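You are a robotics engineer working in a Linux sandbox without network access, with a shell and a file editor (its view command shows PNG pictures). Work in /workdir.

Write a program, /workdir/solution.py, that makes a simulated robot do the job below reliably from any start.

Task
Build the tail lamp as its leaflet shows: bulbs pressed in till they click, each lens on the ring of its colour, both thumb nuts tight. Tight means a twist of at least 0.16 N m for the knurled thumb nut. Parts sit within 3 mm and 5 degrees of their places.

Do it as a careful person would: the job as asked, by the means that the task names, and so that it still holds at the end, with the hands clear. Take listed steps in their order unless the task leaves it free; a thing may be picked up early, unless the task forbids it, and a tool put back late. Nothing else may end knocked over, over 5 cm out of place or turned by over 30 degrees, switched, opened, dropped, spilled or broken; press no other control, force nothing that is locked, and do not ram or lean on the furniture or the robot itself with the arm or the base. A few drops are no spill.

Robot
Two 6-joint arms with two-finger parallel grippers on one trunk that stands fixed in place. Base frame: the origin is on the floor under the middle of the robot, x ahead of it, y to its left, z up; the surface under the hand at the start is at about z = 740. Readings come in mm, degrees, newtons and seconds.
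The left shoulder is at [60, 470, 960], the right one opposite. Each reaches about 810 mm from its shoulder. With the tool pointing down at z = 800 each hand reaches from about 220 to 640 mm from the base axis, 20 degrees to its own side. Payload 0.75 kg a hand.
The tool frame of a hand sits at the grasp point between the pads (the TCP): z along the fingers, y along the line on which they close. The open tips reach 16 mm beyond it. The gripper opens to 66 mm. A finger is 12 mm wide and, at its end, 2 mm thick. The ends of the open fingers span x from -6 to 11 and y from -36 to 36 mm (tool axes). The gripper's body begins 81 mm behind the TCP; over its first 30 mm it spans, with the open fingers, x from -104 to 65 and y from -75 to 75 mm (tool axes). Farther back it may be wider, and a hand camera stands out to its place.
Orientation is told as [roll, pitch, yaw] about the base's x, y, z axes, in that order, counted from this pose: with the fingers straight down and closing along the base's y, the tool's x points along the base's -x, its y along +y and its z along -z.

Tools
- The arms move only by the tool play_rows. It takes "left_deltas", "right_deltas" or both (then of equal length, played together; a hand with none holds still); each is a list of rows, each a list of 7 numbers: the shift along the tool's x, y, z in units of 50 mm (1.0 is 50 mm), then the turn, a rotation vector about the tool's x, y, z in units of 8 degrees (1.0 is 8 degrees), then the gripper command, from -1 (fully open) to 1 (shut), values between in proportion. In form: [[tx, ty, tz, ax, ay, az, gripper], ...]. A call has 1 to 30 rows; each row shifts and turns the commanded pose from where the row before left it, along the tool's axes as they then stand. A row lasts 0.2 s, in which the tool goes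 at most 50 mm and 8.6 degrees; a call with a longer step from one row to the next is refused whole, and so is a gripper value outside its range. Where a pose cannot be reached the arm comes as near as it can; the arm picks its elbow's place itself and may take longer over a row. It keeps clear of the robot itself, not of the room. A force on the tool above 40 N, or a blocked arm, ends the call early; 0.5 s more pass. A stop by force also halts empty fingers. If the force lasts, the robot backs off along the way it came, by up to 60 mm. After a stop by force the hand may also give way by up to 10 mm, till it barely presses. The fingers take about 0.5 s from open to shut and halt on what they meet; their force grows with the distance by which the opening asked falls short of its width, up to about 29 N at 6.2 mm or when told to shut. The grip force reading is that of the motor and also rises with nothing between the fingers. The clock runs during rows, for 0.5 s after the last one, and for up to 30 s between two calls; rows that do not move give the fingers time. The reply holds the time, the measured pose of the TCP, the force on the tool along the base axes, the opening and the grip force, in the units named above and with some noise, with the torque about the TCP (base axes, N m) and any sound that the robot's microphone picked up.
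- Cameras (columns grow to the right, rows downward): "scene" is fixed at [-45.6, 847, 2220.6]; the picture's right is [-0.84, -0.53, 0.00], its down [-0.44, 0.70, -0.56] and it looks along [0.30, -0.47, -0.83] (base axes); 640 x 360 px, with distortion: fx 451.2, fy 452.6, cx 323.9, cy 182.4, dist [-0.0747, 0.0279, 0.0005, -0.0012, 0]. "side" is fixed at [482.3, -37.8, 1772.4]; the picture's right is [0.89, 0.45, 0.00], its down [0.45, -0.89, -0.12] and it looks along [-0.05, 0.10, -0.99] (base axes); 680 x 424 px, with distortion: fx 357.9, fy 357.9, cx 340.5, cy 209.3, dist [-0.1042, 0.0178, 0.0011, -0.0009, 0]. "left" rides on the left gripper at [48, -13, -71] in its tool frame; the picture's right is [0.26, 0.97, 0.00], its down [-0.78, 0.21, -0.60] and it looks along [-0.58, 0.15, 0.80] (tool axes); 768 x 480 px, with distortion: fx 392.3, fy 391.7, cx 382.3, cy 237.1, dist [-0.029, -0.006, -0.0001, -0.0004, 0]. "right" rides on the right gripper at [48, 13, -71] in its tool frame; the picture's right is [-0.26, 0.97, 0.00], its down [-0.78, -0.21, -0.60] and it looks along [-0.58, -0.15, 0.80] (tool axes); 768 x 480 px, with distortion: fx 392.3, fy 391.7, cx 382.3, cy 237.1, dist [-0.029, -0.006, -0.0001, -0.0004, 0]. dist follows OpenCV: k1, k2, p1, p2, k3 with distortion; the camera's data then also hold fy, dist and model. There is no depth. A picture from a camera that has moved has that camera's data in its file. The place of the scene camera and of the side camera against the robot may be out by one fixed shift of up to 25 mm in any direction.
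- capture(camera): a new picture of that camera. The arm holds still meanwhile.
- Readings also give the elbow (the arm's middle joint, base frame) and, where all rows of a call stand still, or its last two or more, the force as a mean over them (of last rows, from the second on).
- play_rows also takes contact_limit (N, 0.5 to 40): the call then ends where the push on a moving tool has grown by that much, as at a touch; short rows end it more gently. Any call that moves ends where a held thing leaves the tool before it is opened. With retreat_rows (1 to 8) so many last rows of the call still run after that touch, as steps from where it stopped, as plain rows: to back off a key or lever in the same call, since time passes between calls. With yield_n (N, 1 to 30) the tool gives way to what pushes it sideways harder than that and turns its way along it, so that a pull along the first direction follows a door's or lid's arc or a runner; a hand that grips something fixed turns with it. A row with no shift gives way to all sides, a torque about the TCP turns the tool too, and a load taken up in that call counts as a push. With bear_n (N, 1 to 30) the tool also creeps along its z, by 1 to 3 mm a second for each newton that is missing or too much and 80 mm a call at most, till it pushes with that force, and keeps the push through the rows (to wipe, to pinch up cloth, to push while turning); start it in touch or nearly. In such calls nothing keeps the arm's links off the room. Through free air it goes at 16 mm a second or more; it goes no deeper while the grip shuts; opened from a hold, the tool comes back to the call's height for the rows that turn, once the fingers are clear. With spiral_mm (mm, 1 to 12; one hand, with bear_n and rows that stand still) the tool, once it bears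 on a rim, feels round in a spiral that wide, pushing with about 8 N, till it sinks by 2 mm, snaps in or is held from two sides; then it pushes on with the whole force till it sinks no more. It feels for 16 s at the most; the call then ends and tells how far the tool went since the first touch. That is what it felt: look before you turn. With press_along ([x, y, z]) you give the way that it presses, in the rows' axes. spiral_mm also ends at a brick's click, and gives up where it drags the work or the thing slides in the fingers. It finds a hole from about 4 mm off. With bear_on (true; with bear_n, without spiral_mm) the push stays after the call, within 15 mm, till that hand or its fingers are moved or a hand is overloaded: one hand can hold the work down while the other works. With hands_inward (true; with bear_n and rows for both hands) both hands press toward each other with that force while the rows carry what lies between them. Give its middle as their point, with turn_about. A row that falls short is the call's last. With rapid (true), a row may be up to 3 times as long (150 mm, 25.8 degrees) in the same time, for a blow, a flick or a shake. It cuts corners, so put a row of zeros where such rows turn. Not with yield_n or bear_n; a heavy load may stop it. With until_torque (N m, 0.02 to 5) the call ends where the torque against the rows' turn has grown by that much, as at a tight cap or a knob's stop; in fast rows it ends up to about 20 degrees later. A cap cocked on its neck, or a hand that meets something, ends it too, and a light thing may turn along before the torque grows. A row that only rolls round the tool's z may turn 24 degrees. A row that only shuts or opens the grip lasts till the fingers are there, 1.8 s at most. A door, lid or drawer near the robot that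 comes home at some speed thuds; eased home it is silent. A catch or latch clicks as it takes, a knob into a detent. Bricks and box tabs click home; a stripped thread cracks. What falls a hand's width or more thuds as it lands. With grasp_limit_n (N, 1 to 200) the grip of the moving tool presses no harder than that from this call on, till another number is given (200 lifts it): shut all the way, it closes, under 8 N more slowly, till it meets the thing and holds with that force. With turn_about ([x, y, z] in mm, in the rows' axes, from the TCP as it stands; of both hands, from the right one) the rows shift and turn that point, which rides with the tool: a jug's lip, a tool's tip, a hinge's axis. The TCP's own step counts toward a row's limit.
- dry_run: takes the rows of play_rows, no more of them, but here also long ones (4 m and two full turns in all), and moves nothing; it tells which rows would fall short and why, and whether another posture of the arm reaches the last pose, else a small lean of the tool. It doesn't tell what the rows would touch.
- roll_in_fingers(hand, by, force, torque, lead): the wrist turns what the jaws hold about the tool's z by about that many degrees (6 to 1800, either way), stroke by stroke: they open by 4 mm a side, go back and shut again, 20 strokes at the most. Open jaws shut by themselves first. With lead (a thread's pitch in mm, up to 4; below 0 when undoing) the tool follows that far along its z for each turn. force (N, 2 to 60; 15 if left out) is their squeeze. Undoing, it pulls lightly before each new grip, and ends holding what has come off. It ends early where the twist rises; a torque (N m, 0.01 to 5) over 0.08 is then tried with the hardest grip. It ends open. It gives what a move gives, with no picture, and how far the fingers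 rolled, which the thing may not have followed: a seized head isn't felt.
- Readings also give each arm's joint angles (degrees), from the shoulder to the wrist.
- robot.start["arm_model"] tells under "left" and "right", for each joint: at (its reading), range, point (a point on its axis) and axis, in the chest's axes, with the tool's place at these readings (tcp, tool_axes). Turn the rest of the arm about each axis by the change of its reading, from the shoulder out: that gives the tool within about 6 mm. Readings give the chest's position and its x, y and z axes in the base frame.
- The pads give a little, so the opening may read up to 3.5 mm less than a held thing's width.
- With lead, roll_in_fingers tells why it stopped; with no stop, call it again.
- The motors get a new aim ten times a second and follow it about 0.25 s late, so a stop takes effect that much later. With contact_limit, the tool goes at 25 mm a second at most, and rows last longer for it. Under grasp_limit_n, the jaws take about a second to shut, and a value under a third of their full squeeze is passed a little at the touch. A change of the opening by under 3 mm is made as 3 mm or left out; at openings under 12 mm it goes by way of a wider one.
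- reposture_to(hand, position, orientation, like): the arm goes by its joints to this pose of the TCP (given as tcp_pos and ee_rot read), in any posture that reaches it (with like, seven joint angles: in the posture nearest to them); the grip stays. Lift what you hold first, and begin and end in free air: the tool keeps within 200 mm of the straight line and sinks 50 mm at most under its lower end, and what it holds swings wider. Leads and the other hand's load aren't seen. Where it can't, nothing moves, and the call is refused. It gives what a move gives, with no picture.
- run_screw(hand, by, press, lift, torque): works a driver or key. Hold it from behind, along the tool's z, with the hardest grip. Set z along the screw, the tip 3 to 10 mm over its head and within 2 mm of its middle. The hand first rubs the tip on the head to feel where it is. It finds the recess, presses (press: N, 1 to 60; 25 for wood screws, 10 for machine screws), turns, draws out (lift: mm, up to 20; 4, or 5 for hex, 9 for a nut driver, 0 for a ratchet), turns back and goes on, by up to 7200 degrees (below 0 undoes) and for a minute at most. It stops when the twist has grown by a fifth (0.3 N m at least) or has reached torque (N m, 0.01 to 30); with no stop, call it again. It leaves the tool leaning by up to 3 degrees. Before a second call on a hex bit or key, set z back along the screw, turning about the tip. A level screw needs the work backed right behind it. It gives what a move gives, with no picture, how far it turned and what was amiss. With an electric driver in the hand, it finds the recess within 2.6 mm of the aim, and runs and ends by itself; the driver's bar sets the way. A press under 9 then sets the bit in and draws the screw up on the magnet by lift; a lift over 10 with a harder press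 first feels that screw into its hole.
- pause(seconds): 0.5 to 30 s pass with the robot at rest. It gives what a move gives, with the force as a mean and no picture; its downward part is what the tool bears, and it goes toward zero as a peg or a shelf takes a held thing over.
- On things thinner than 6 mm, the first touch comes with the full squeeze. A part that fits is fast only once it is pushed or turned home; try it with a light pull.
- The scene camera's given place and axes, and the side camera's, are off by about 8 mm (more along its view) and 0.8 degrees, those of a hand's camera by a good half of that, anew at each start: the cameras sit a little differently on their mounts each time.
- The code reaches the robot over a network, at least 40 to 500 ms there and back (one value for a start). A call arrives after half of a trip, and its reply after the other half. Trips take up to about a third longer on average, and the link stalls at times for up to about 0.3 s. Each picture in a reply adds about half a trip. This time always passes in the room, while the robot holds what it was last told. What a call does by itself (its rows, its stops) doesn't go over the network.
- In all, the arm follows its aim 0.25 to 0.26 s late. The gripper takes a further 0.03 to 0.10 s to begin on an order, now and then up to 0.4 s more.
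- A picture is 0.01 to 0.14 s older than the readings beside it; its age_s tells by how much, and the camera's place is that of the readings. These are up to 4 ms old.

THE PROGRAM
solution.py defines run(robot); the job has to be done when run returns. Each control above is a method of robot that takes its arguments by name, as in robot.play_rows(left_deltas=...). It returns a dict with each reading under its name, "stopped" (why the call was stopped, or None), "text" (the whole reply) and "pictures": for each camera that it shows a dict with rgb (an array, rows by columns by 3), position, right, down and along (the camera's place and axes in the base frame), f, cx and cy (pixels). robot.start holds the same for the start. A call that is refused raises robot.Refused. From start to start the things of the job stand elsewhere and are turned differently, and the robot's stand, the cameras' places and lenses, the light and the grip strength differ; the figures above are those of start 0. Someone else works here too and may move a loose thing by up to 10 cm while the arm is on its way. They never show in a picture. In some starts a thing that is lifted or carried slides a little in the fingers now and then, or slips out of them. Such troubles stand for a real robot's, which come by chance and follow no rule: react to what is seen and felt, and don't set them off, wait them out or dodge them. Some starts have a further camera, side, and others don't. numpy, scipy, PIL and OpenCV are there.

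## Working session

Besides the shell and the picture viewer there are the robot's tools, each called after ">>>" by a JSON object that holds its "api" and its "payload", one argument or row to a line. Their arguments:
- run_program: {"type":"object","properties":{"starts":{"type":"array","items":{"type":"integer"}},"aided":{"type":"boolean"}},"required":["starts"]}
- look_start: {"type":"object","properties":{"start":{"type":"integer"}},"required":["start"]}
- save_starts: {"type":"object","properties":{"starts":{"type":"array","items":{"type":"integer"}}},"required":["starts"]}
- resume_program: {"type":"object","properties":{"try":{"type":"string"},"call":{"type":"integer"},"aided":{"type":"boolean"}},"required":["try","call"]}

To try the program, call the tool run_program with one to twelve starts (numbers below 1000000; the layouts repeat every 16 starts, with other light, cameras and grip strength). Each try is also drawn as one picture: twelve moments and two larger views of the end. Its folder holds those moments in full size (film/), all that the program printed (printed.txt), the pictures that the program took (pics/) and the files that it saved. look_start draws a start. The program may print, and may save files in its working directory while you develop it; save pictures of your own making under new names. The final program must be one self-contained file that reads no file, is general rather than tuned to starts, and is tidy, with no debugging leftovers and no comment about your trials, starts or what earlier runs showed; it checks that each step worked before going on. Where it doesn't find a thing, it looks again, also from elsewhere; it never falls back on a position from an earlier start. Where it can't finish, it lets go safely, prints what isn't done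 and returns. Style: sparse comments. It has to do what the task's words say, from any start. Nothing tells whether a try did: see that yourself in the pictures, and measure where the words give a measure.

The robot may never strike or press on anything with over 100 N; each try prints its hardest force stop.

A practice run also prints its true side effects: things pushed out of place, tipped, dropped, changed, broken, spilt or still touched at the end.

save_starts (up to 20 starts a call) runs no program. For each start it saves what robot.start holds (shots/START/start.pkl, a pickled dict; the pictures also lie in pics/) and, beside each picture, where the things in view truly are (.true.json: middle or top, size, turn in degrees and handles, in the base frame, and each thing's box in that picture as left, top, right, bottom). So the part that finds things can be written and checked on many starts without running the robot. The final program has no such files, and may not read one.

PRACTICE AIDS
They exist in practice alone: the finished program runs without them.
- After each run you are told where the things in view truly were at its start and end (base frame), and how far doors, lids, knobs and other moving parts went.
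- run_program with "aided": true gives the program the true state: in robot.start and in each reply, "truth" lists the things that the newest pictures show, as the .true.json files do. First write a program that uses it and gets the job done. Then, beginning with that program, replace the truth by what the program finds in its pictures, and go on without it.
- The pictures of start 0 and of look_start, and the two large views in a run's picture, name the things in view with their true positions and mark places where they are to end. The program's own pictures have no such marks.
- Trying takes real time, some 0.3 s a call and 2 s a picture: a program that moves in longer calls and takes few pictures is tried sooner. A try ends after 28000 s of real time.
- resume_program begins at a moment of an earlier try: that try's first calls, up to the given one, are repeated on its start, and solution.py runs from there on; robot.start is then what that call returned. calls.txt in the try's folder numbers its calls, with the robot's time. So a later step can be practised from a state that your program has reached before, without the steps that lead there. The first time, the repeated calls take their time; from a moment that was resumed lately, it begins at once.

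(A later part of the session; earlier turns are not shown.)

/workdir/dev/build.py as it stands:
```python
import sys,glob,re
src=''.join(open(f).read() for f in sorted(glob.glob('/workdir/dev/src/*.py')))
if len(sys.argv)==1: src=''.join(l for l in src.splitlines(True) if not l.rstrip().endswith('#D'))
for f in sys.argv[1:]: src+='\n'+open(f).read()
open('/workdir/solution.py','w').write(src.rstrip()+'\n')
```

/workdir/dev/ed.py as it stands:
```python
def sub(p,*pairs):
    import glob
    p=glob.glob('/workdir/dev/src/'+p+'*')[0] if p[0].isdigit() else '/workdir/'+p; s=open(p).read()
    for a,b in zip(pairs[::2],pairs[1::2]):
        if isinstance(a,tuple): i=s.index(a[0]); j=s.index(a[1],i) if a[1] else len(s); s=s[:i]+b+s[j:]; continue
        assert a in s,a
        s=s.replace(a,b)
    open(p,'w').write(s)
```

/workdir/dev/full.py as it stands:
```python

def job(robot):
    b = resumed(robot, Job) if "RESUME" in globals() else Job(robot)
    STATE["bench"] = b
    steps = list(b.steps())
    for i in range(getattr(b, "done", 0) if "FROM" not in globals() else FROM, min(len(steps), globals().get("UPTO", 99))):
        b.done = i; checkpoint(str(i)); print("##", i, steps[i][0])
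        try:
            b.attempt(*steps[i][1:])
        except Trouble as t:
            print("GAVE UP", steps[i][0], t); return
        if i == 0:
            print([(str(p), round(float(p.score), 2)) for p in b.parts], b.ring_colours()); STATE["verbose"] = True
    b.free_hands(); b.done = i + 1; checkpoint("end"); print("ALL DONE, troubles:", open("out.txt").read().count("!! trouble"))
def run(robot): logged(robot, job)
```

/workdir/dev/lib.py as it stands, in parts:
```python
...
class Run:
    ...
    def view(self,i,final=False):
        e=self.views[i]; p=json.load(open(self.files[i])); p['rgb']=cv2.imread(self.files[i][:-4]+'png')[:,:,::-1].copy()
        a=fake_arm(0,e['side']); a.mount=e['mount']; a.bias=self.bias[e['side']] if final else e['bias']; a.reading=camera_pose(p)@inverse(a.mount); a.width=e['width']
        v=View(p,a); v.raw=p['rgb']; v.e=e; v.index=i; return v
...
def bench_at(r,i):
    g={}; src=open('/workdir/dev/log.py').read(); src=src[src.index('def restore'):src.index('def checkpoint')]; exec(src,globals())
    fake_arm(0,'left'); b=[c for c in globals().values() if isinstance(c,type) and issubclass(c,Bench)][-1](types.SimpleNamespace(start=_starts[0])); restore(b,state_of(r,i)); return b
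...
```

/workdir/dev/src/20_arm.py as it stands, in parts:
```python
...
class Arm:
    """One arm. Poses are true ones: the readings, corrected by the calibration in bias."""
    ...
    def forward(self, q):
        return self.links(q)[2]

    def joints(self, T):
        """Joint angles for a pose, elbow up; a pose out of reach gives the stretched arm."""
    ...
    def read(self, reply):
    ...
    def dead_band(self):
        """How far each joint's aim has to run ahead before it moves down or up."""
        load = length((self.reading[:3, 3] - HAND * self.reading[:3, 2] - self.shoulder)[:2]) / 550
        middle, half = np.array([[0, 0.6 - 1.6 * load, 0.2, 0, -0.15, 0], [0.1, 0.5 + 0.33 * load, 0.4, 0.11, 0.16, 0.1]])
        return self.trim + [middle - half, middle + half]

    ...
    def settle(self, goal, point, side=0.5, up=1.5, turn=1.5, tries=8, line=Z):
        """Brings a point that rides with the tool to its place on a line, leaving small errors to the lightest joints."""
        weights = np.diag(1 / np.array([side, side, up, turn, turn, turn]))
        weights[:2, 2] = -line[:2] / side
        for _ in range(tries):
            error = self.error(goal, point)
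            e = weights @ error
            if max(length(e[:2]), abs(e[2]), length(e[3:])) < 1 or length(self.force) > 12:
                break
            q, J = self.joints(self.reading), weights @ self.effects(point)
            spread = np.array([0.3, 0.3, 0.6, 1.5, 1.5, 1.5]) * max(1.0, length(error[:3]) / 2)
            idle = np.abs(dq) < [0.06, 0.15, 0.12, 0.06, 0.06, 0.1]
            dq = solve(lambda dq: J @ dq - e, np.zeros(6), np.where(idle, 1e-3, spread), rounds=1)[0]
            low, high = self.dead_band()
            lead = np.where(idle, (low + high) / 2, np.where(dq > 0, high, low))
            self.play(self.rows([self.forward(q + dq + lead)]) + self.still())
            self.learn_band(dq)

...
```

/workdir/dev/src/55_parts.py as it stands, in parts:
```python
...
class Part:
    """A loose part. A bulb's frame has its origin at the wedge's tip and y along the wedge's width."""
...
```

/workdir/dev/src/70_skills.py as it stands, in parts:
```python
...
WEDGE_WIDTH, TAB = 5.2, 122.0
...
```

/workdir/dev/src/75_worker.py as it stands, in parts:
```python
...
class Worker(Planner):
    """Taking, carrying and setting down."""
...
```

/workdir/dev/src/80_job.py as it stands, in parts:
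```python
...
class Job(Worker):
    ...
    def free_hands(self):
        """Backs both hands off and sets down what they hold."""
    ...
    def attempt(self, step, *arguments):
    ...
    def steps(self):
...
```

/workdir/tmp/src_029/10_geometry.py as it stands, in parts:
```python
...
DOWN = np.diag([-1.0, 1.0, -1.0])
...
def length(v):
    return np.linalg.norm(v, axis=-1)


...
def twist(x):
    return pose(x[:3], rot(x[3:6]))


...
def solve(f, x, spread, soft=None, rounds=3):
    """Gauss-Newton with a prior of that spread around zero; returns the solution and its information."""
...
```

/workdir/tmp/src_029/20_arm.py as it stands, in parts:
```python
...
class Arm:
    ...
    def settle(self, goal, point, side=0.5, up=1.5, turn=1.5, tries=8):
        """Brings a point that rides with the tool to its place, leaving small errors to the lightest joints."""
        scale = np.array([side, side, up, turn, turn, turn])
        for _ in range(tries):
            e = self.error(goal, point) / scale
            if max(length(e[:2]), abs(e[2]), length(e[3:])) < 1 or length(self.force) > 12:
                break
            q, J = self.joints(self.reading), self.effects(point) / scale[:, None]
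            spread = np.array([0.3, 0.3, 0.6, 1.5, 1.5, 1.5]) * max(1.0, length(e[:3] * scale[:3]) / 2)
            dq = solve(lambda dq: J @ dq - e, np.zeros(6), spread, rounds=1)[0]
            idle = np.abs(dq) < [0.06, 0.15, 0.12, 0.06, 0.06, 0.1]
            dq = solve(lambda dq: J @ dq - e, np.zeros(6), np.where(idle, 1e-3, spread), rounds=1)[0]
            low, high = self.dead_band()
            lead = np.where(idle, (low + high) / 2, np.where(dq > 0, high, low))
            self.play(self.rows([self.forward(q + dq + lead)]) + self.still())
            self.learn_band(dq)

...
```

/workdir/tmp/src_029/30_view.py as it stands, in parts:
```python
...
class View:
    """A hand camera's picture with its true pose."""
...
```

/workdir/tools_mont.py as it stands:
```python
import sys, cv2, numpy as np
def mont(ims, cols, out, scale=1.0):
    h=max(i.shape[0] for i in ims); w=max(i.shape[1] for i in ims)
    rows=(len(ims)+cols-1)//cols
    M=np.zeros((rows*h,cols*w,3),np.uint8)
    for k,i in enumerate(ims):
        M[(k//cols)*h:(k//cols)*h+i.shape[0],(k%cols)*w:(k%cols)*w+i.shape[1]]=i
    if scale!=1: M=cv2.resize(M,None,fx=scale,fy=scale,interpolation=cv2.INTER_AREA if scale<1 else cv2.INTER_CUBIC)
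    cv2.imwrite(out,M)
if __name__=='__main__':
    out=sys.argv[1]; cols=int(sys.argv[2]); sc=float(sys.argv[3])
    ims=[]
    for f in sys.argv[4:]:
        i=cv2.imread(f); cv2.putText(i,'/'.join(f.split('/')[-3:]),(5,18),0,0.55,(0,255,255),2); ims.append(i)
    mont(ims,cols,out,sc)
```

>>> {"api": "run_program", "payload": {
  "starts": [50,59,60,63,51,54,55,58,66,71,75,76]
}}

```text
start 50: the program ran to its end; ended at 140 s after 84 calls; force stops 0; side effects: none; picture: runs/030_start50/film.png
truly, at the start (base frame, mm): tail lamp housing middle [407.0, 1.0, 757.0], turned -94.0 degrees; lamp reflector middle [317.0, 224.0, 750.0], turned 40.0 degrees; orange lens middle [408.0, -372.0, 765.0], turned 90.0 degrees; lamp reflector middle [478.0, 229.0, 750.0], turned -36.0 degrees; red lens middle [292.0, -206.0, 765.0], turned -159.0 degrees; lamp reflector middle [403.0, 315.0, 750.0], turned -94.0 degrees; white lens middle [309.0, -351.0, 765.0], turned -32.0 degrees; chrome bezel middle [530.0, -23.0, 752.0], turned -95.0 degrees; wedge bulb middle [466.0, 319.0, 750.0], turned -58.0 degrees; wedge bulb middle [268.0, -61.0, 750.0], turned -149.0 degrees; wedge bulb middle [247.0, 15.0, 750.0], turned -94.0 degrees; knurled thumb nut middle [468.0, -229.0, 747.0], turned -116.0 degrees; knurled thumb nut middle [221.0, -336.0, 747.0], turned 146.0 degrees; dirty filter middle [383.0, -527.0, 762.0], turned -92.0 degrees; kit box leaflet middle [627.0, -403.0, 873.0], turned 85.0 degrees
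truly, at the end (base frame, mm): tail lamp housing middle [407.0, 1.0, 757.0], turned -94.0 degrees; lamp reflector middle [317.0, 224.0, 750.0], turned 40.0 degrees; orange lens middle [408.0, -372.0, 765.0], turned 90.0 degrees; lamp reflector middle [478.0, 229.0, 750.0], turned -36.0 degrees; red lens middle [292.0, -206.0, 765.0], turned -159.0 degrees; lamp reflector middle [403.0, 315.0, 750.0], turned -94.0 degrees; white lens middle [309.0, -351.0, 765.0], turned -32.0 degrees; chrome bezel middle [530.0, -23.0, 752.0], turned -95.0 degrees; wedge bulb middle [466.0, 319.0, 750.0], turned -58.0 degrees; wedge bulb middle [268.0, -61.0, 750.0], turned -149.0 degrees; wedge bulb middle [247.0, 15.0, 750.0], turned -94.0 degrees; knurled thumb nut middle [468.0, -229.0, 747.0], turned -116.0 degrees; knurled thumb nut middle [221.0, -336.0, 747.0], turned 146.0 degrees; tail lamp leaflet middle [698.0, 119.0, 873.0], turned -96.0 degrees; dirty filter middle [383.0, -527.0, 762.0], turned -92.0 degrees; wing nut middle [338.0, -698.0, 873.0], turned -95.0 degrees
                  ^^
UnboundLocalError: cannot access local variable 'dq' where it is not associated with a value
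calls 84 pictures 42 clock 139.4 real 213 cpu 25

start 59: the program ran to its end; ended at 129 s after 82 calls; force stops 0; side effects: none; picture: runs/030_start59/film.png
truly, at the start (base frame, mm): tail lamp housing middle [411.0, 54.0, 757.0], turned -96.0 degrees; lamp reflector middle [471.0, 355.0, 750.0], turned -10.0 degrees; orange lens middle [464.0, -172.0, 765.0], turned 90.0 degrees; lamp reflector middle [285.0, 376.0, 750.0], turned -150.0 degrees; red lens middle [284.0, -109.0, 765.0], turned -104.0 degrees; lamp reflector middle [515.0, 263.0, 750.0], turned -77.0 degrees; white lens middle [407.0, -279.0, 765.0], turned 56.0 degrees; chrome bezel middle [522.0, 35.0, 752.0], turned -95.0 degrees; wedge bulb middle [310.0, 20.0, 750.0], turned -87.0 degrees; wedge bulb middle [365.0, 246.0, 750.0], turned 178.0 degrees; wedge bulb middle [324.0, 120.0, 750.0], turned 10.0 degrees; knurled thumb nut middle [311.0, 63.0, 747.0], turned -67.0 degrees; knurled thumb nut middle [228.0, -29.0, 747.0], turned -127.0 degrees; tail lamp leaflet middle [715.0, 143.0, 873.0], turned -86.0 degrees
truly, at the end (base frame, mm): tail lamp housing middle [411.0, 54.0, 757.0], turned -96.0 degrees; lamp reflector middle [471.0, 355.0, 750.0], turned -10.0 degrees; orange lens middle [464.0, -172.0, 765.0], turned 90.0 degrees; lamp reflector middle [285.0, 376.0, 750.0], turned -150.0 degrees; red lens middle [284.0, -109.0, 765.0], turned -104.0 degrees; lamp reflector middle [515.0, 263.0, 750.0], turned -77.0 degrees; white lens middle [407.0, -279.0, 765.0], turned 56.0 degrees; chrome bezel middle [522.0, 35.0, 752.0], turned -95.0 degrees; wedge bulb middle [310.0, 20.0, 750.0], turned -87.0 degrees; wedge bulb middle [365.0, 246.0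, 750.0], turned 178.0 degrees; wedge bulb middle [324.0, 120.0, 750.0], turned 10.0 degrees; knurled thumb nut middle [311.0, 63.0, 747.0], turned -67.0 degrees; knurled thumb nut middle [228.0, -29.0, 747.0], turned -127.0 degrees; tail lamp leaflet middle [715.0, 143.0, 873.0], turned -86.0 degrees; dirty filter middle [381.0, -470.0, 762.0], turned -92.0 degrees; wing nut middle [337.0, -642.0, 873.0], turned -95.0 degrees
truly, parts that move: blue kit box left lid wing turns from 90 (shut) to 0 (open) degrees: 0 at the start, 0 to 0 on the way, 0 at the end
                  ^^
UnboundLocalError: cannot access local variable 'dq' where it is not associated with a value
calls 82 pictures 41 clock 128.6 real 201 cpu 23

start 60: the program ran to its end; ended at 125 s after 82 calls; force stops 0; side effects: none; picture: runs/030_start60/film.png
truly, at the start (base frame, mm): tail lamp housing middle [465.0, -107.0, 757.0], turned -93.0 degrees; lamp reflector middle [517.0, 136.0, 750.0], turned 4.0 degrees; orange lens middle [403.0, -363.0, 765.0], turned 166.0 degrees; lamp reflector middle [426.0, 219.0, 750.0], turned 151.0 degrees; red lens middle [351.0, -216.0, 765.0], turned -160.0 degrees; lamp reflector middle [592.0, 81.0, 750.0], turned 173.0 degrees; white lens middle [533.0, -432.0, 765.0], turned 74.0 degrees; chrome bezel middle [587.0, -114.0, 752.0], turned -93.0 degrees; wedge bulb middle [506.0, 210.0, 750.0], turned 158.0 degrees; wedge bulb middle [318.0, 192.0, 750.0], turned -114.0 degrees; wedge bulb middle [391.0, 89.0, 750.0], turned 142.0 degrees; knurled thumb nut middle [305.0, -376.0, 747.0], turned 157.0 degrees; knurled thumb nut middle [480.0, -341.0, 747.0], turned 38.0 degrees; dirty filter middle [456.0, -622.0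, 762.0], turned -90.0 degrees; kit box leaflet middle [696.0, -491.0, 873.0], turned 87.0 degrees
truly, at the end (base frame, mm): tail lamp housing middle [465.0, -107.0, 757.0], turned -93.0 degrees; lamp reflector middle [517.0, 136.0, 750.0], turned 4.0 degrees; orange lens middle [403.0, -363.0, 765.0], turned 166.0 degrees; lamp reflector middle [426.0, 219.0, 750.0], turned 151.0 degrees; red lens middle [351.0, -216.0, 765.0], turned -160.0 degrees; lamp reflector middle [592.0, 81.0, 750.0], turned 173.0 degrees; white lens middle [533.0, -432.0, 765.0], turned 74.0 degrees; chrome bezel middle [587.0, -114.0, 752.0], turned -93.0 degrees; wedge bulb middle [506.0, 210.0, 750.0], turned 158.0 degrees; wedge bulb middle [318.0, 192.0, 750.0], turned -114.0 degrees; knurled thumb nut middle [305.0, -376.0, 747.0], turned 157.0 degrees; knurled thumb nut middle [480.0, -341.0, 747.0], turned 38.0 degrees; tail lamp leaflet middle [761.0, 7.0, 873.0], turned -98.0 degrees; dirty filter middle [456.0, -622.0, 762.0], turned -90.0 degrees; wing nut middle [416.0, -795.0, 873.0], turned -93.0 degrees; kit box leaflet middle [696.0, -491.0, 873.0], turned 87.0 degrees
                  ^^
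UnboundLocalError: cannot access local variable 'dq' where it is not associated with a value
calls 82 pictures 41 clock 124.9 real 175 cpu 20

start 63: the program ran to its end; ended at 150 s after 84 calls; force stops 0; side effects: none; picture: runs/030_start63/film.png
truly, at the start (base frame, mm): tail lamp housing middle [408.0, -24.0, 757.0], turned -93.0 degrees; lamp reflector middle [356.0, 198.0, 750.0], turned 29.0 degrees; orange lens middle [396.0, -227.0, 765.0], turned -91.0 degrees; lamp reflector middle [446.0, 275.0, 750.0], turned 101.0 degrees; red lens middle [296.0, -303.0, 765.0], turned 152.0 degrees; lamp reflector middle [546.0, 212.0, 750.0], turned -122.0 degrees; white lens middle [416.0, -366.0, 765.0], turned -33.0 degrees; chrome bezel middle [530.0, -40.0, 752.0], turned -93.0 degrees; wedge bulb middle [448.0, 191.0, 750.0], turned -169.0 degrees; wedge bulb middle [261.0, 145.0, 750.0], turned -136.0 degrees; wedge bulb middle [290.0, 295.0, 750.0], turned -158.0 degrees; knurled thumb nut middle [285.0, -60.0, 747.0], turned -115.0 degrees; knurled thumb nut middle [324.0, -230.0, 747.0], turned -156.0 degrees; kit box leaflet middle [641.0, -416.0, 873.0], turned 87.0 degrees; dirty filter middle [403.0, -549.0, 762.0], turned -90.0 degrees; tail lamp leaflet middle [752.0, 69.0, 873.0], turned -105.0 degrees
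truly, at the end (base frame, mm): tail lamp housing middle [408.0, -24.0, 757.0], turned -93.0 degrees; lamp reflector middle [356.0, 198.0, 750.0], turned 29.0 degrees; orange lens middle [396.0, -227.0, 765.0], turned -91.0 degrees; lamp reflector middle [446.0, 275.0, 750.0], turned 101.0 degrees; red lens middle [296.0, -303.0, 765.0], turned 152.0 degrees; lamp reflector middle [546.0, 212.0, 750.0], turned -122.0 degrees; white lens middle [416.0, -366.0, 765.0], turned -33.0 degrees; chrome bezel middle [530.0, -40.0, 752.0], turned -93.0 degrees; wedge bulb middle [448.0, 191.0, 750.0], turned -169.0 degrees; wedge bulb middle [261.0, 145.0, 750.0], turned -136.0 degrees; wedge bulb middle [290.0, 295.0, 750.0], turned -158.0 degrees; knurled thumb nut middle [285.0, -60.0, 747.0], turned -115.0 degrees; knurled thumb nut middle [324.0, -230.0, 747.0], turned -156.0 degrees; dirty filter middle [403.0, -549.0, 762.0], turned -90.0 degrees; tail lamp leaflet middle [752.0, 69.0, 873.0], turned -105.0 degrees; wing nut middle [363.0, -722.0, 873.0], turned -93.0 degrees
truly, parts that move: blue kit box left lid wing turns from 90 (shut) to 0 (open) degrees: 0 at the start, 0 to 0 on the way, 0 at the end
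                  ^^
UnboundLocalError: cannot access local variable 'dq' where it is not associated with a value
calls 84 pictures 42 clock 149.8 real 230 cpu 24

start 51: the program ran to its end; ended at 142 s after 84 calls; force stops 0; side effects: none; picture: runs/030_start51/film.png
truly, at the start (base frame, mm): tail lamp housing middle [450.0, 29.0, 757.0], turned -100.0 degrees; lamp reflector middle [396.0, 257.0, 750.0], turned -116.0 degrees; orange lens middle [319.0, -369.0, 765.0], turned -96.0 degrees; lamp reflector middle [422.0, 342.0, 750.0], turned 99.0 degrees; red lens middle [481.0, -259.0, 765.0], turned -86.0 degrees; lamp reflector middle [616.0, 298.0, 750.0], turned 154.0 degrees; white lens middle [386.0, -281.0, 765.0], turned -172.0 degrees; chrome bezel middle [571.0, 1.0, 752.0], turned -96.0 degrees; wedge bulb middle [612.0, 193.0, 750.0], turned -82.0 degrees; wedge bulb middle [343.0, -21.0, 750.0], turned -142.0 degrees; wedge bulb middle [276.0, -224.0, 750.0], turned 4.0 degrees; knurled thumb nut middle [518.0, -178.0, 747.0], turned -157.0 degrees; knurled thumb nut middle [289.0, -135.0, 747.0], turned 113.0 degrees; dirty filter middle [420.0, -501.0, 762.0], turned -93.0 degrees; kit box leaflet middle [664.0, -380.0, 873.0], turned 84.0 degrees
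truly, at the end (base frame, mm): tail lamp housing middle [450.0, 29.0, 757.0], turned -100.0 degrees; lamp reflector middle [396.0, 257.0, 750.0], turned -116.0 degrees; orange lens middle [319.0, -369.0, 765.0], turned -96.0 degrees; lamp reflector middle [422.0, 342.0, 750.0], turned 99.0 degrees; red lens middle [481.0, -259.0, 765.0], turned -86.0 degrees; lamp reflector middle [616.0, 298.0, 750.0], turned 154.0 degrees; white lens middle [386.0, -281.0, 765.0], turned -172.0 degrees; chrome bezel middle [571.0, 1.0, 752.0], turned -96.0 degrees; wedge bulb middle [612.0, 193.0, 750.0], turned -82.0 degrees; wedge bulb middle [343.0, -21.0, 750.0], turned -142.0 degrees; wedge bulb middle [276.0, -224.0, 750.0], turned 4.0 degrees; knurled thumb nut middle [518.0, -178.0, 747.0], turned -157.0 degrees; knurled thumb nut middle [289.0, -135.0, 747.0], turned 113.0 degrees; dirty filter middle [420.0, -501.0, 762.0], turned -93.0 degrees; wing nut middle [372.0, -672.0, 873.0], turned -96.0 degrees; air cleaner lid middle [366.0, -732.0, 866.0], turned -96.0 degrees
                  ^^
UnboundLocalError: cannot access local variable 'dq' where it is not associated with a value
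calls 84 pictures 42 clock 142.2 real 211 cpu 25

start 54: the program ran to its end; ended at 141 s after 91 calls; force stops 0; side effects: tl reflector2 is still touched; picture: runs/030_start54/film.png
truly, at the start (base frame, mm): tail lamp housing middle [491.0, 126.0, 757.0], turned -90.0 degrees; lamp reflector middle [334.0, 346.0, 750.0], turned 29.0 degrees; orange lens middle [375.0, -33.0, 765.0], turned 125.0 degrees; lamp reflector middle [508.0, 431.0, 750.0], turned 17.0 degrees; red lens middle [386.0, -174.0, 765.0], turned -84.0 degrees; lamp reflector middle [433.0, 343.0, 750.0], turned -104.0 degrees; white lens middle [485.0, -144.0, 765.0], turned 88.0 degrees; chrome bezel middle [612.0, 114.0, 752.0], turned -86.0 degrees; wedge bulb middle [556.0, 334.0, 750.0], turned -81.0 degrees; wedge bulb middle [413.0, 432.0, 750.0], turned 92.0 degrees; wedge bulb middle [324.0, 271.0, 750.0], turned -84.0 degrees; knurled thumb nut middle [491.0, 358.0, 747.0], turned 92.0 degrees; knurled thumb nut middle [440.0, -249.0, 747.0], turned -106.0 degrees; tail lamp leaflet middle [799.0, 247.0, 873.0], turned -93.0 degrees; dirty filter middle [547.0, -407.0, 762.0], turned -83.0 degrees
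truly, at the end (base frame, mm): tail lamp housing middle [491.0, 126.0, 757.0], turned -90.0 degrees; lamp reflector middle [334.0, 346.0, 750.0], turned 29.0 degrees; orange lens middle [375.0, -33.0, 765.0], turned 125.0 degrees; lamp reflector middle [508.0, 431.0, 750.0], turned 17.0 degrees; red lens middle [386.0, -174.0, 765.0], turned -84.0 degrees; lamp reflector middle [500.0, 198.0, 782.0], turned -118.0 degrees; white lens middle [485.0, -144.0, 765.0], turned 88.0 degrees; chrome bezel middle [612.0, 114.0, 752.0], turned -86.0 degrees; wedge bulb middle [556.0, 334.0, 750.0], turned -81.0 degrees; wedge bulb middle [413.0, 432.0, 750.0], turned 92.0 degrees; wedge bulb middle [324.0, 271.0, 750.0], turned -84.0 degrees; knurled thumb nut middle [491.0, 358.0, 747.0], turned 92.0 degrees; knurled thumb nut middle [440.0, -249.0, 747.0], turned -106.0 degrees; tail lamp leaflet middle [799.0, 247.0, 873.0], turned -93.0 degrees; wing nut middle [529.0, -583.0, 873.0], turned -86.0 degrees; dirty filter middle [547.0, -407.0, 762.0], turned -83.0 degrees
                  ^^
UnboundLocalError: cannot access local variable 'dq' where it is not associated with a value
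calls 91 pictures 43 clock 140.5 real 219 cpu 23

start 55: the program ran to its end; ended at 204 s after 116 calls; force stops 0; side effects: tl reflector0 is still touched; picture: runs/030_start55/film.png
truly, at the start (base frame, mm): tail lamp housing middle [415.0, 25.0, 757.0], turned -82.0 degrees; lamp reflector middle [274.0, 45.0, 750.0], turned -147.0 degrees; orange lens middle [326.0, -245.0, 765.0], turned 41.0 degrees; lamp reflector middle [228.0, 348.0, 750.0], turned 176.0 degrees; red lens middle [295.0, -131.0, 765.0], turned -148.0 degrees; lamp reflector middle [364.0, 309.0, 750.0], turned 174.0 degrees; white lens middle [508.0, -210.0, 765.0], turned 158.0 degrees; chrome bezel middle [513.0, 150.0, 752.0], turned -84.0 degrees; wedge bulb middle [438.0, 347.0, 750.0], turned 141.0 degrees; wedge bulb middle [313.0, -51.0, 750.0], turned -134.0 degrees; wedge bulb middle [378.0, 218.0, 750.0], turned -40.0 degrees; knurled thumb nut middle [372.0, 386.0, 747.0], turned 78.0 degrees; knurled thumb nut middle [254.0, -58.0, 747.0], turned -116.0 degrees; dirty filter middle [469.0, -373.0, 762.0], turned -81.0 degrees; kit box leaflet middle [683.0, -204.0, 873.0], turned 96.0 degrees; wing nut middle [458.0, -550.0, 873.0], turned -84.0 degrees
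truly, at the end (base frame, mm): tail lamp housing middle [415.0, 26.0, 757.0], turned -82.0 degrees; lamp reflector middle [423.0, 26.0, 781.0], turned -131.0 degrees; orange lens middle [326.0, -245.0, 765.0], turned 41.0 degrees; lamp reflector middle [228.0, 348.0, 750.0], turned 176.0 degrees; red lens middle [295.0, -131.0, 765.0], turned -148.0 degrees; lamp reflector middle [412.0, 98.0, 766.0], turned 159.0 degrees; white lens middle [508.0, -210.0, 765.0], turned 158.0 degrees; chrome bezel middle [513.0, 150.0, 752.0], turned -84.0 degrees; wedge bulb middle [438.0, 347.0, 750.0], turned 141.0 degrees; wedge bulb middle [313.0, -51.0, 750.0], turned -134.0 degrees; wedge bulb middle [378.0, 218.0, 750.0], turned -40.0 degrees; knurled thumb nut middle [372.0, 386.0, 747.0], turned 78.0 degrees; knurled thumb nut middle [254.0, -58.0, 747.0], turned -116.0 degrees; wing nut middle [458.0, -550.0, 873.0], turned -84.0 degrees; dirty filter middle [469.0, -373.0, 762.0], turned -81.0 degrees; air cleaner lid middle [464.0, -610.0, 866.0], turned -84.0 degrees
truly, parts that move: blue kit box left back ear turns from 90 (shut) to 0 (open) degrees: 0 at the start, 0 to 0 on the way, 0 at the end
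                  ^^
UnboundLocalError: cannot access local variable 'dq' where it is not associated with a value
calls 116 pictures 49 clock 204.0 real 292 cpu 27

start 58: the program ran to its end; ended at 129 s after 89 calls; force stops 0; side effects: tl reflector0 is still touched; picture: runs/030_start58/film.png
truly, at the start (base frame, mm): tail lamp housing middle [434.0, 15.0, 757.0], turned -89.0 degrees; lamp reflector middle [308.0, 381.0, 750.0], turned -30.0 degrees; orange lens middle [316.0, -347.0, 765.0], turned -20.0 degrees; lamp reflector middle [430.0, 331.0, 750.0], turned 14.0 degrees; red lens middle [324.0, -110.0, 765.0], turned 134.0 degrees; lamp reflector middle [552.0, 370.0, 750.0], turned -144.0 degrees; white lens middle [435.0, -283.0, 765.0], turned 77.0 degrees; chrome bezel middle [544.0, 54.0, 752.0], turned -89.0 degrees; wedge bulb middle [530.0, 262.0, 750.0], turned 27.0 degrees; wedge bulb middle [473.0, 243.0, 750.0], turned 92.0 degrees; wedge bulb middle [408.0, -179.0, 750.0], turned 146.0 degrees; knurled thumb nut middle [407.0, 248.0, 747.0], turned -162.0 degrees; knurled thumb nut middle [517.0, -213.0, 747.0], turned 66.0 degrees; dirty filter middle [456.0, -463.0, 762.0], turned -86.0 degrees; tail lamp leaflet middle [751.0, 181.0, 873.0], turned -81.0 degrees; kit box leaflet middle [684.0, -313.0, 873.0], turned 91.0 degrees
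truly, at the end (base frame, mm): tail lamp housing middle [434.0, 15.0, 757.0], turned -89.0 degrees; lamp reflector middle [441.0, 86.0, 782.0], turned -60.0 degrees; orange lens middle [316.0, -347.0, 765.0], turned -20.0 degrees; lamp reflector middle [430.0, 331.0, 750.0], turned 14.0 degrees; red lens middle [324.0, -110.0, 765.0], turned 134.0 degrees; lamp reflector middle [552.0, 370.0, 750.0], turned -144.0 degrees; white lens middle [435.0, -283.0, 765.0], turned 77.0 degrees; chrome bezel middle [544.0, 54.0, 752.0], turned -89.0 degrees; wedge bulb middle [530.0, 262.0, 750.0], turned 27.0 degrees; wedge bulb middle [473.0, 243.0, 750.0], turned 92.0 degrees; wedge bulb middle [408.0, -179.0, 750.0], turned 146.0 degrees; knurled thumb nut middle [407.0, 248.0, 747.0], turned -162.0 degrees; knurled thumb nut middle [517.0, -213.0, 747.0], turned 66.0 degrees; dirty filter middle [456.0, -463.0, 762.0], turned -86.0 degrees; wing nut middle [430.0, -639.0, 873.0], turned -89.0 degrees; tail lamp leaflet middle [751.0, 181.0, 873.0], turned -81.0 degrees
truly, parts that move: blue kit box left back ear turns from 90 (shut) to 0 (open) degrees: 0 at the start, 0 to 0 on the way, 0 at the end
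                  ^^
UnboundLocalError: cannot access local variable 'dq' where it is not associated with a value
calls 89 pictures 42 clock 128.6 real 195 cpu 21

start 66: the program ran to its end; ended at 134 s after 84 calls; force stops 0; side effects: none; picture: runs/030_start66/film.png
truly, at the start (base frame, mm): tail lamp housing middle [407.0, 1.0, 757.0], turned -94.0 degrees; lamp reflector middle [317.0, 224.0, 750.0], turned 40.0 degrees; orange lens middle [408.0, -372.0, 765.0], turned 90.0 degrees; lamp reflector middle [478.0, 229.0, 750.0], turned -36.0 degrees; red lens middle [292.0, -206.0, 765.0], turned -159.0 degrees; lamp reflector middle [403.0, 315.0, 750.0], turned -94.0 degrees; white lens middle [309.0, -351.0, 765.0], turned -32.0 degrees; chrome bezel middle [530.0, -23.0, 752.0], turned -95.0 degrees; wedge bulb middle [466.0, 319.0, 750.0], turned -58.0 degrees; wedge bulb middle [268.0, -61.0, 750.0], turned -149.0 degrees; wedge bulb middle [247.0, 15.0, 750.0], turned -94.0 degrees; knurled thumb nut middle [468.0, -229.0, 747.0], turned -116.0 degrees; knurled thumb nut middle [221.0, -336.0, 747.0], turned 146.0 degrees; dirty filter middle [383.0, -527.0, 762.0], turned -92.0 degrees; kit box leaflet middle [627.0, -403.0, 873.0], turned 85.0 degrees; wing nut middle [337.0, -698.0, 873.0], turned -95.0 degrees
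truly, at the end (base frame, mm): tail lamp housing middle [407.0, 1.0, 757.0], turned -94.0 degrees; lamp reflector middle [317.0, 224.0, 750.0], turned 40.0 degrees; orange lens middle [408.0, -372.0, 765.0], turned 90.0 degrees; lamp reflector middle [478.0, 229.0, 750.0], turned -36.0 degrees; red lens middle [292.0, -206.0, 765.0], turned -159.0 degrees; lamp reflector middle [403.0, 315.0, 750.0], turned -94.0 degrees; white lens middle [309.0, -351.0, 765.0], turned -32.0 degrees; chrome bezel middle [530.0, -23.0, 752.0], turned -95.0 degrees; wedge bulb middle [466.0, 319.0, 750.0], turned -58.0 degrees; wedge bulb middle [268.0, -61.0, 750.0], turned -149.0 degrees; wedge bulb middle [247.0, 15.0, 750.0], turned -94.0 degrees; knurled thumb nut middle [468.0, -229.0, 747.0], turned -116.0 degrees; knurled thumb nut middle [221.0, -336.0, 747.0], turned 146.0 degrees; tail lamp leaflet middle [698.0, 119.0, 873.0], turned -96.0 degrees; dirty filter middle [383.0, -527.0, 762.0], turned -92.0 degrees; wing nut middle [337.0, -698.0, 873.0], turned -95.0 degrees
                  ^^
UnboundLocalError: cannot access local variable 'dq' where it is not associated with a value
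calls 84 pictures 42 clock 133.6 real 207 cpu 27

start 71: the program ran to its end; ended at 127 s after 82 calls; force stops 0; side effects: none; picture: runs/030_start71/film.png
truly, at the start (base frame, mm): tail lamp housing middle [415.0, 25.0, 757.0], turned -82.0 degrees; lamp reflector middle [274.0, 45.0, 750.0], turned -147.0 degrees; orange lens middle [326.0, -245.0, 765.0], turned 41.0 degrees; lamp reflector middle [228.0, 348.0, 750.0], turned 176.0 degrees; red lens middle [295.0, -131.0, 765.0], turned -148.0 degrees; lamp reflector middle [364.0, 309.0, 750.0], turned 174.0 degrees; white lens middle [508.0, -210.0, 765.0], turned 158.0 degrees; chrome bezel middle [513.0, 150.0, 752.0], turned -84.0 degrees; wedge bulb middle [438.0, 347.0, 750.0], turned 141.0 degrees; wedge bulb middle [313.0, -51.0, 750.0], turned -134.0 degrees; wedge bulb middle [378.0, 218.0, 750.0], turned -40.0 degrees; knurled thumb nut middle [372.0, 386.0, 747.0], turned 78.0 degrees; knurled thumb nut middle [254.0, -58.0, 747.0], turned -116.0 degrees; tail lamp leaflet middle [723.0, 275.0, 873.0], turned -90.0 degrees
truly, at the end (base frame, mm): tail lamp housing middle [415.0, 25.0, 757.0], turned -82.0 degrees; lamp reflector middle [274.0, 45.0, 750.0], turned -147.0 degrees; orange lens middle [326.0, -245.0, 765.0], turned 41.0 degrees; lamp reflector middle [228.0, 348.0, 750.0], turned 176.0 degrees; red lens middle [295.0, -131.0, 765.0], turned -148.0 degrees; lamp reflector middle [364.0, 309.0, 750.0], turned 174.0 degrees; white lens middle [508.0, -210.0, 765.0], turned 158.0 degrees; chrome bezel middle [513.0, 150.0, 752.0], turned -84.0 degrees; wedge bulb middle [438.0, 347.0, 750.0], turned 141.0 degrees; wedge bulb middle [313.0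, -51.0, 750.0], turned -134.0 degrees; wedge bulb middle [378.0, 218.0, 750.0], turned -40.0 degrees; knurled thumb nut middle [372.0, 386.0, 747.0], turned 78.0 degrees; knurled thumb nut middle [254.0, -58.0, 747.0], turned -116.0 degrees; wing nut middle [458.0, -550.0, 873.0], turned -84.0 degrees; dirty filter middle [469.0, -373.0, 762.0], turned -81.0 degrees; air cleaner lid middle [464.0, -610.0, 866.0], turned -84.0 degrees
                  ^^
UnboundLocalError: cannot access local variable 'dq' where it is not associated with a value
calls 82 pictures 41 clock 126.6 real 206 cpu 23

start 75: the program ran to its end; ended at 135 s after 82 calls; force stops 0; side effects: none; picture: runs/030_start75/film.png
truly, at the start (base frame, mm): tail lamp housing middle [411.0, 54.0, 757.0], turned -96.0 degrees; lamp reflector middle [471.0, 355.0, 750.0], turned -10.0 degrees; orange lens middle [464.0, -172.0, 765.0], turned 90.0 degrees; lamp reflector middle [285.0, 376.0, 750.0], turned -150.0 degrees; red lens middle [284.0, -109.0, 765.0], turned -104.0 degrees; lamp reflector middle [515.0, 263.0, 750.0], turned -77.0 degrees; white lens middle [407.0, -279.0, 765.0], turned 56.0 degrees; chrome bezel middle [522.0, 35.0, 752.0], turned -95.0 degrees; wedge bulb middle [310.0, 20.0, 750.0], turned -87.0 degrees; wedge bulb middle [365.0, 246.0, 750.0], turned 178.0 degrees; wedge bulb middle [324.0, 120.0, 750.0], turned 10.0 degrees; knurled thumb nut middle [311.0, 63.0, 747.0], turned -67.0 degrees; knurled thumb nut middle [228.0, -29.0, 747.0], turned -127.0 degrees; tail lamp leaflet middle [715.0, 143.0, 873.0], turned -86.0 degrees; kit box leaflet middle [623.0, -344.0, 873.0], turned 85.0 degrees
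truly, at the end (base frame, mm): tail lamp housing middle [411.0, 54.0, 757.0], turned -96.0 degrees; lamp reflector middle [471.0, 355.0, 750.0], turned -10.0 degrees; orange lens middle [464.0, -172.0, 765.0], turned 90.0 degrees; lamp reflector middle [285.0, 376.0, 750.0], turned -150.0 degrees; red lens middle [284.0, -109.0, 765.0], turned -104.0 degrees; lamp reflector middle [515.0, 263.0, 750.0], turned -77.0 degrees; white lens middle [407.0, -279.0, 765.0], turned 56.0 degrees; chrome bezel middle [522.0, 35.0, 752.0], turned -95.0 degrees; wedge bulb middle [310.0, 20.0, 750.0], turned -87.0 degrees; wedge bulb middle [365.0, 246.0, 750.0], turned 178.0 degrees; wedge bulb middle [324.0, 120.0, 750.0], turned 10.0 degrees; knurled thumb nut middle [311.0, 63.0, 747.0], turned -67.0 degrees; knurled thumb nut middle [228.0, -29.0, 747.0], turned -127.0 degrees; tail lamp leaflet middle [715.0, 143.0, 873.0], turned -86.0 degrees; dirty filter middle [381.0, -470.0, 762.0], turned -92.0 degrees; air cleaner lid middle [332.0, -702.0, 866.0], turned -95.0 degrees
truly, parts that move: blue kit box left lid wing turns from 90 (shut) to 0 (open) degrees: 0 at the start, 0 to 0 on the way, 0 at the end
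                  ^^
UnboundLocalError: cannot access local variable 'dq' where it is not associated with a value
calls 82 pictures 41 clock 135.3 real 215 cpu 24

start 76: the program ran to its end; ended at 125 s after 84 calls; force stops 0; side effects: none; picture: runs/030_start76/film.png
truly, at the start (base frame, mm): tail lamp housing middle [466.0, -107.0, 757.0], turned -93.0 degrees; lamp reflector middle [517.0, 136.0, 750.0], turned 5.0 degrees; orange lens middle [403.0, -363.0, 765.0], turned 166.0 degrees; lamp reflector middle [426.0, 219.0, 750.0], turned 151.0 degrees; red lens middle [351.0, -216.0, 765.0], turned -160.0 degrees; lamp reflector middle [592.0, 81.0, 750.0], turned 173.0 degrees; white lens middle [534.0, -431.0, 765.0], turned 75.0 degrees; chrome bezel middle [587.0, -114.0, 752.0], turned -93.0 degrees; wedge bulb middle [506.0, 211.0, 750.0], turned 158.0 degrees; wedge bulb middle [318.0, 192.0, 750.0], turned -114.0 degrees; wedge bulb middle [391.0, 89.0, 750.0], turned 142.0 degrees; knurled thumb nut middle [305.0, -376.0, 747.0], turned 157.0 degrees; knurled thumb nut middle [480.0, -341.0, 747.0], turned 38.0 degrees
truly, at the end (base frame, mm): tail lamp housing middle [466.0, -107.0, 757.0], turned -93.0 degrees; lamp reflector middle [517.0, 136.0, 750.0], turned 5.0 degrees; orange lens middle [403.0, -363.0, 765.0], turned 166.0 degrees; lamp reflector middle [426.0, 219.0, 750.0], turned 151.0 degrees; red lens middle [351.0, -216.0, 765.0], turned -160.0 degrees; lamp reflector middle [592.0, 81.0, 750.0], turned 173.0 degrees; white lens middle [534.0, -431.0, 765.0], turned 75.0 degrees; chrome bezel middle [587.0, -114.0, 752.0], turned -93.0 degrees; wedge bulb middle [506.0, 211.0, 750.0], turned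 158.0 degrees; wedge bulb middle [318.0, 192.0, 750.0], turned -114.0 degrees; wedge bulb middle [391.0, 89.0, 750.0], turned 142.0 degrees; knurled thumb nut middle [305.0, -376.0, 747.0], turned 157.0 degrees; knurled thumb nut middle [480.0, -341.0, 747.0], turned 38.0 degrees; tail lamp leaflet middle [761.0, 7.0, 873.0], turned -98.0 degrees; dirty filter middle [456.0, -622.0, 762.0], turned -90.0 degrees; wing nut middle [416.0, -795.0, 873.0], turned -93.0 degrees
                  ^^
UnboundLocalError: cannot access local variable 'dq' where it is not associated with a value
calls 84 pictures 42 clock 124.6 real 207 cpu 26
```

```bash
cd /workdir && cat > tmp/e.py <<'E'
exec(open('/workdir/dev/ed.py').read())
sub('20','            idle = np','            dq = solve(lambda dq: J @ dq - e, np.zeros(6), spread, rounds=1)[0]\n            idle = np')
E
python tmp/e.py; cat > dev/mock.py <<'E'
# runs steps against a perfect arm with vision stubbed out, to catch slips in the code
exec(open('/workdir/dev/lib.py').read())
import io
class Mock:
    class Refused(Exception): pass
    def __init__(self,b): self.b=b; self.cmd={a.side:a.aim.copy() for a in b.arms}; self.w={a.side:a.width for a in b.arms}; self.n=0; self.want=20
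    def play_rows(self,**kw):
        self.n+=1; r={'text':'snap','stopped':None}
        for a in self.b.arms:
            rows=kw.get(a.side+'_deltas',[]); assert len(rows)<=30
            for row in rows:
                assert length(np.array(row[:3]))<=1 and (length(np.array(row[3:6]))<=8.6/8 or abs(row[5])<=3), row
                self.cmd[a.side]=self.cmd[a.side]@twist(np.r_[np.multiply(row[:3],50),np.multiply(row[3:6],8)])
                self.w[a.side]=(1-row[6])*33 if row[6]<1 else min(self.w[a.side],self.want)
            T=a.forward(a.joints(self.cmd[a.side])-(a.dead_band()-a.trim).mean(0)); E=T[:3,:3]@DOWN
            r[a.side+'_tcp_pos']=T[:3,3]; r[a.side+'_ee_rot']=np.degrees([np.arctan2(E[2,1],E[2,2]),-np.arcsin(E[2,0]),np.arctan2(E[1,0],E[0,0])])
            r[a.side+'_force']=[0,0,0]; r[a.side+'_ft_torque']=[0,0,0.2]; r[a.side+'_width']=self.w[a.side]
        if kw.get('until_torque')==0.12 and self.b.lamp.members[-1][1][2,3]<28: r['stopped']='torque grew'
        return r
def trial(name,first,last,wedge=5):
    global refit,judge,fit_shape,search_outline
    r=Run(name); v0=r.view(50); r.views.append(dict(state=dict(r.checks)[str(first)])); b=bench_at(r,-1); m=Mock(b); b.robot=b.left.robot=b.right.robot=m
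    pic=dict(rgb=v0.raw,f=392,cx=382,cy=237)
    Arm.look=lambda self:View(pic,self)
    refit=lambda view,shape,T,*a,**k:(0.9,T); fit_shape=lambda view,shape,T,*a,**k:(T,0.9); judge=lambda v,h,kind,T:Part(kind,T,0.9); search_outline=lambda *a:b.housing
    globals()['spin']=lambda view,shape,T,turns:T
    sq=Worker.squeeze
    def squeeze(arm,width,what): m.want=wedge if width==WEDGE_WIDTH else width; m.w[arm.side]=66; sq(b,arm,width,what)
    b.squeeze=squeeze
    for i,s in list(enumerate(b.steps()))[first:last+1]:
        o=io.StringIO()
        try:
            with contextlib.redirect_stdout(o): b.attempt(*s[1:])
        except Trouble as t: print('GAVE UP',i,t); return
        print(i,m.n,[l for l in o.getvalue().split('\n') if '!!' in l] or '',end='; ')
    with contextlib.redirect_stdout(o): b.free_hands()
    print('ok')
if __name__=='__main__':
    trial(sys.argv[1] if len(sys.argv)>1 else '029_start63',1,15); trial('029_start63',4,6,15.4)
E
python dev/mock.py; rm -rf runs/030_*
```

```text
1 19 ; 2 36 ; 3 51 ; 4 86 ; 5 113 ; 6 140 ; 7 158 ; 8 177 ; 9 194 ; 10 222 ; 11 244 ; 12 324 ; 13 340 ; 14 420 ; 15 420 ; ok
4 47 ; 5 74 ; 6 101 ; ok
```

```bash
cd /workdir && python dev/build.py dev/log.py dev/full.py
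```

```text
(no output)
```

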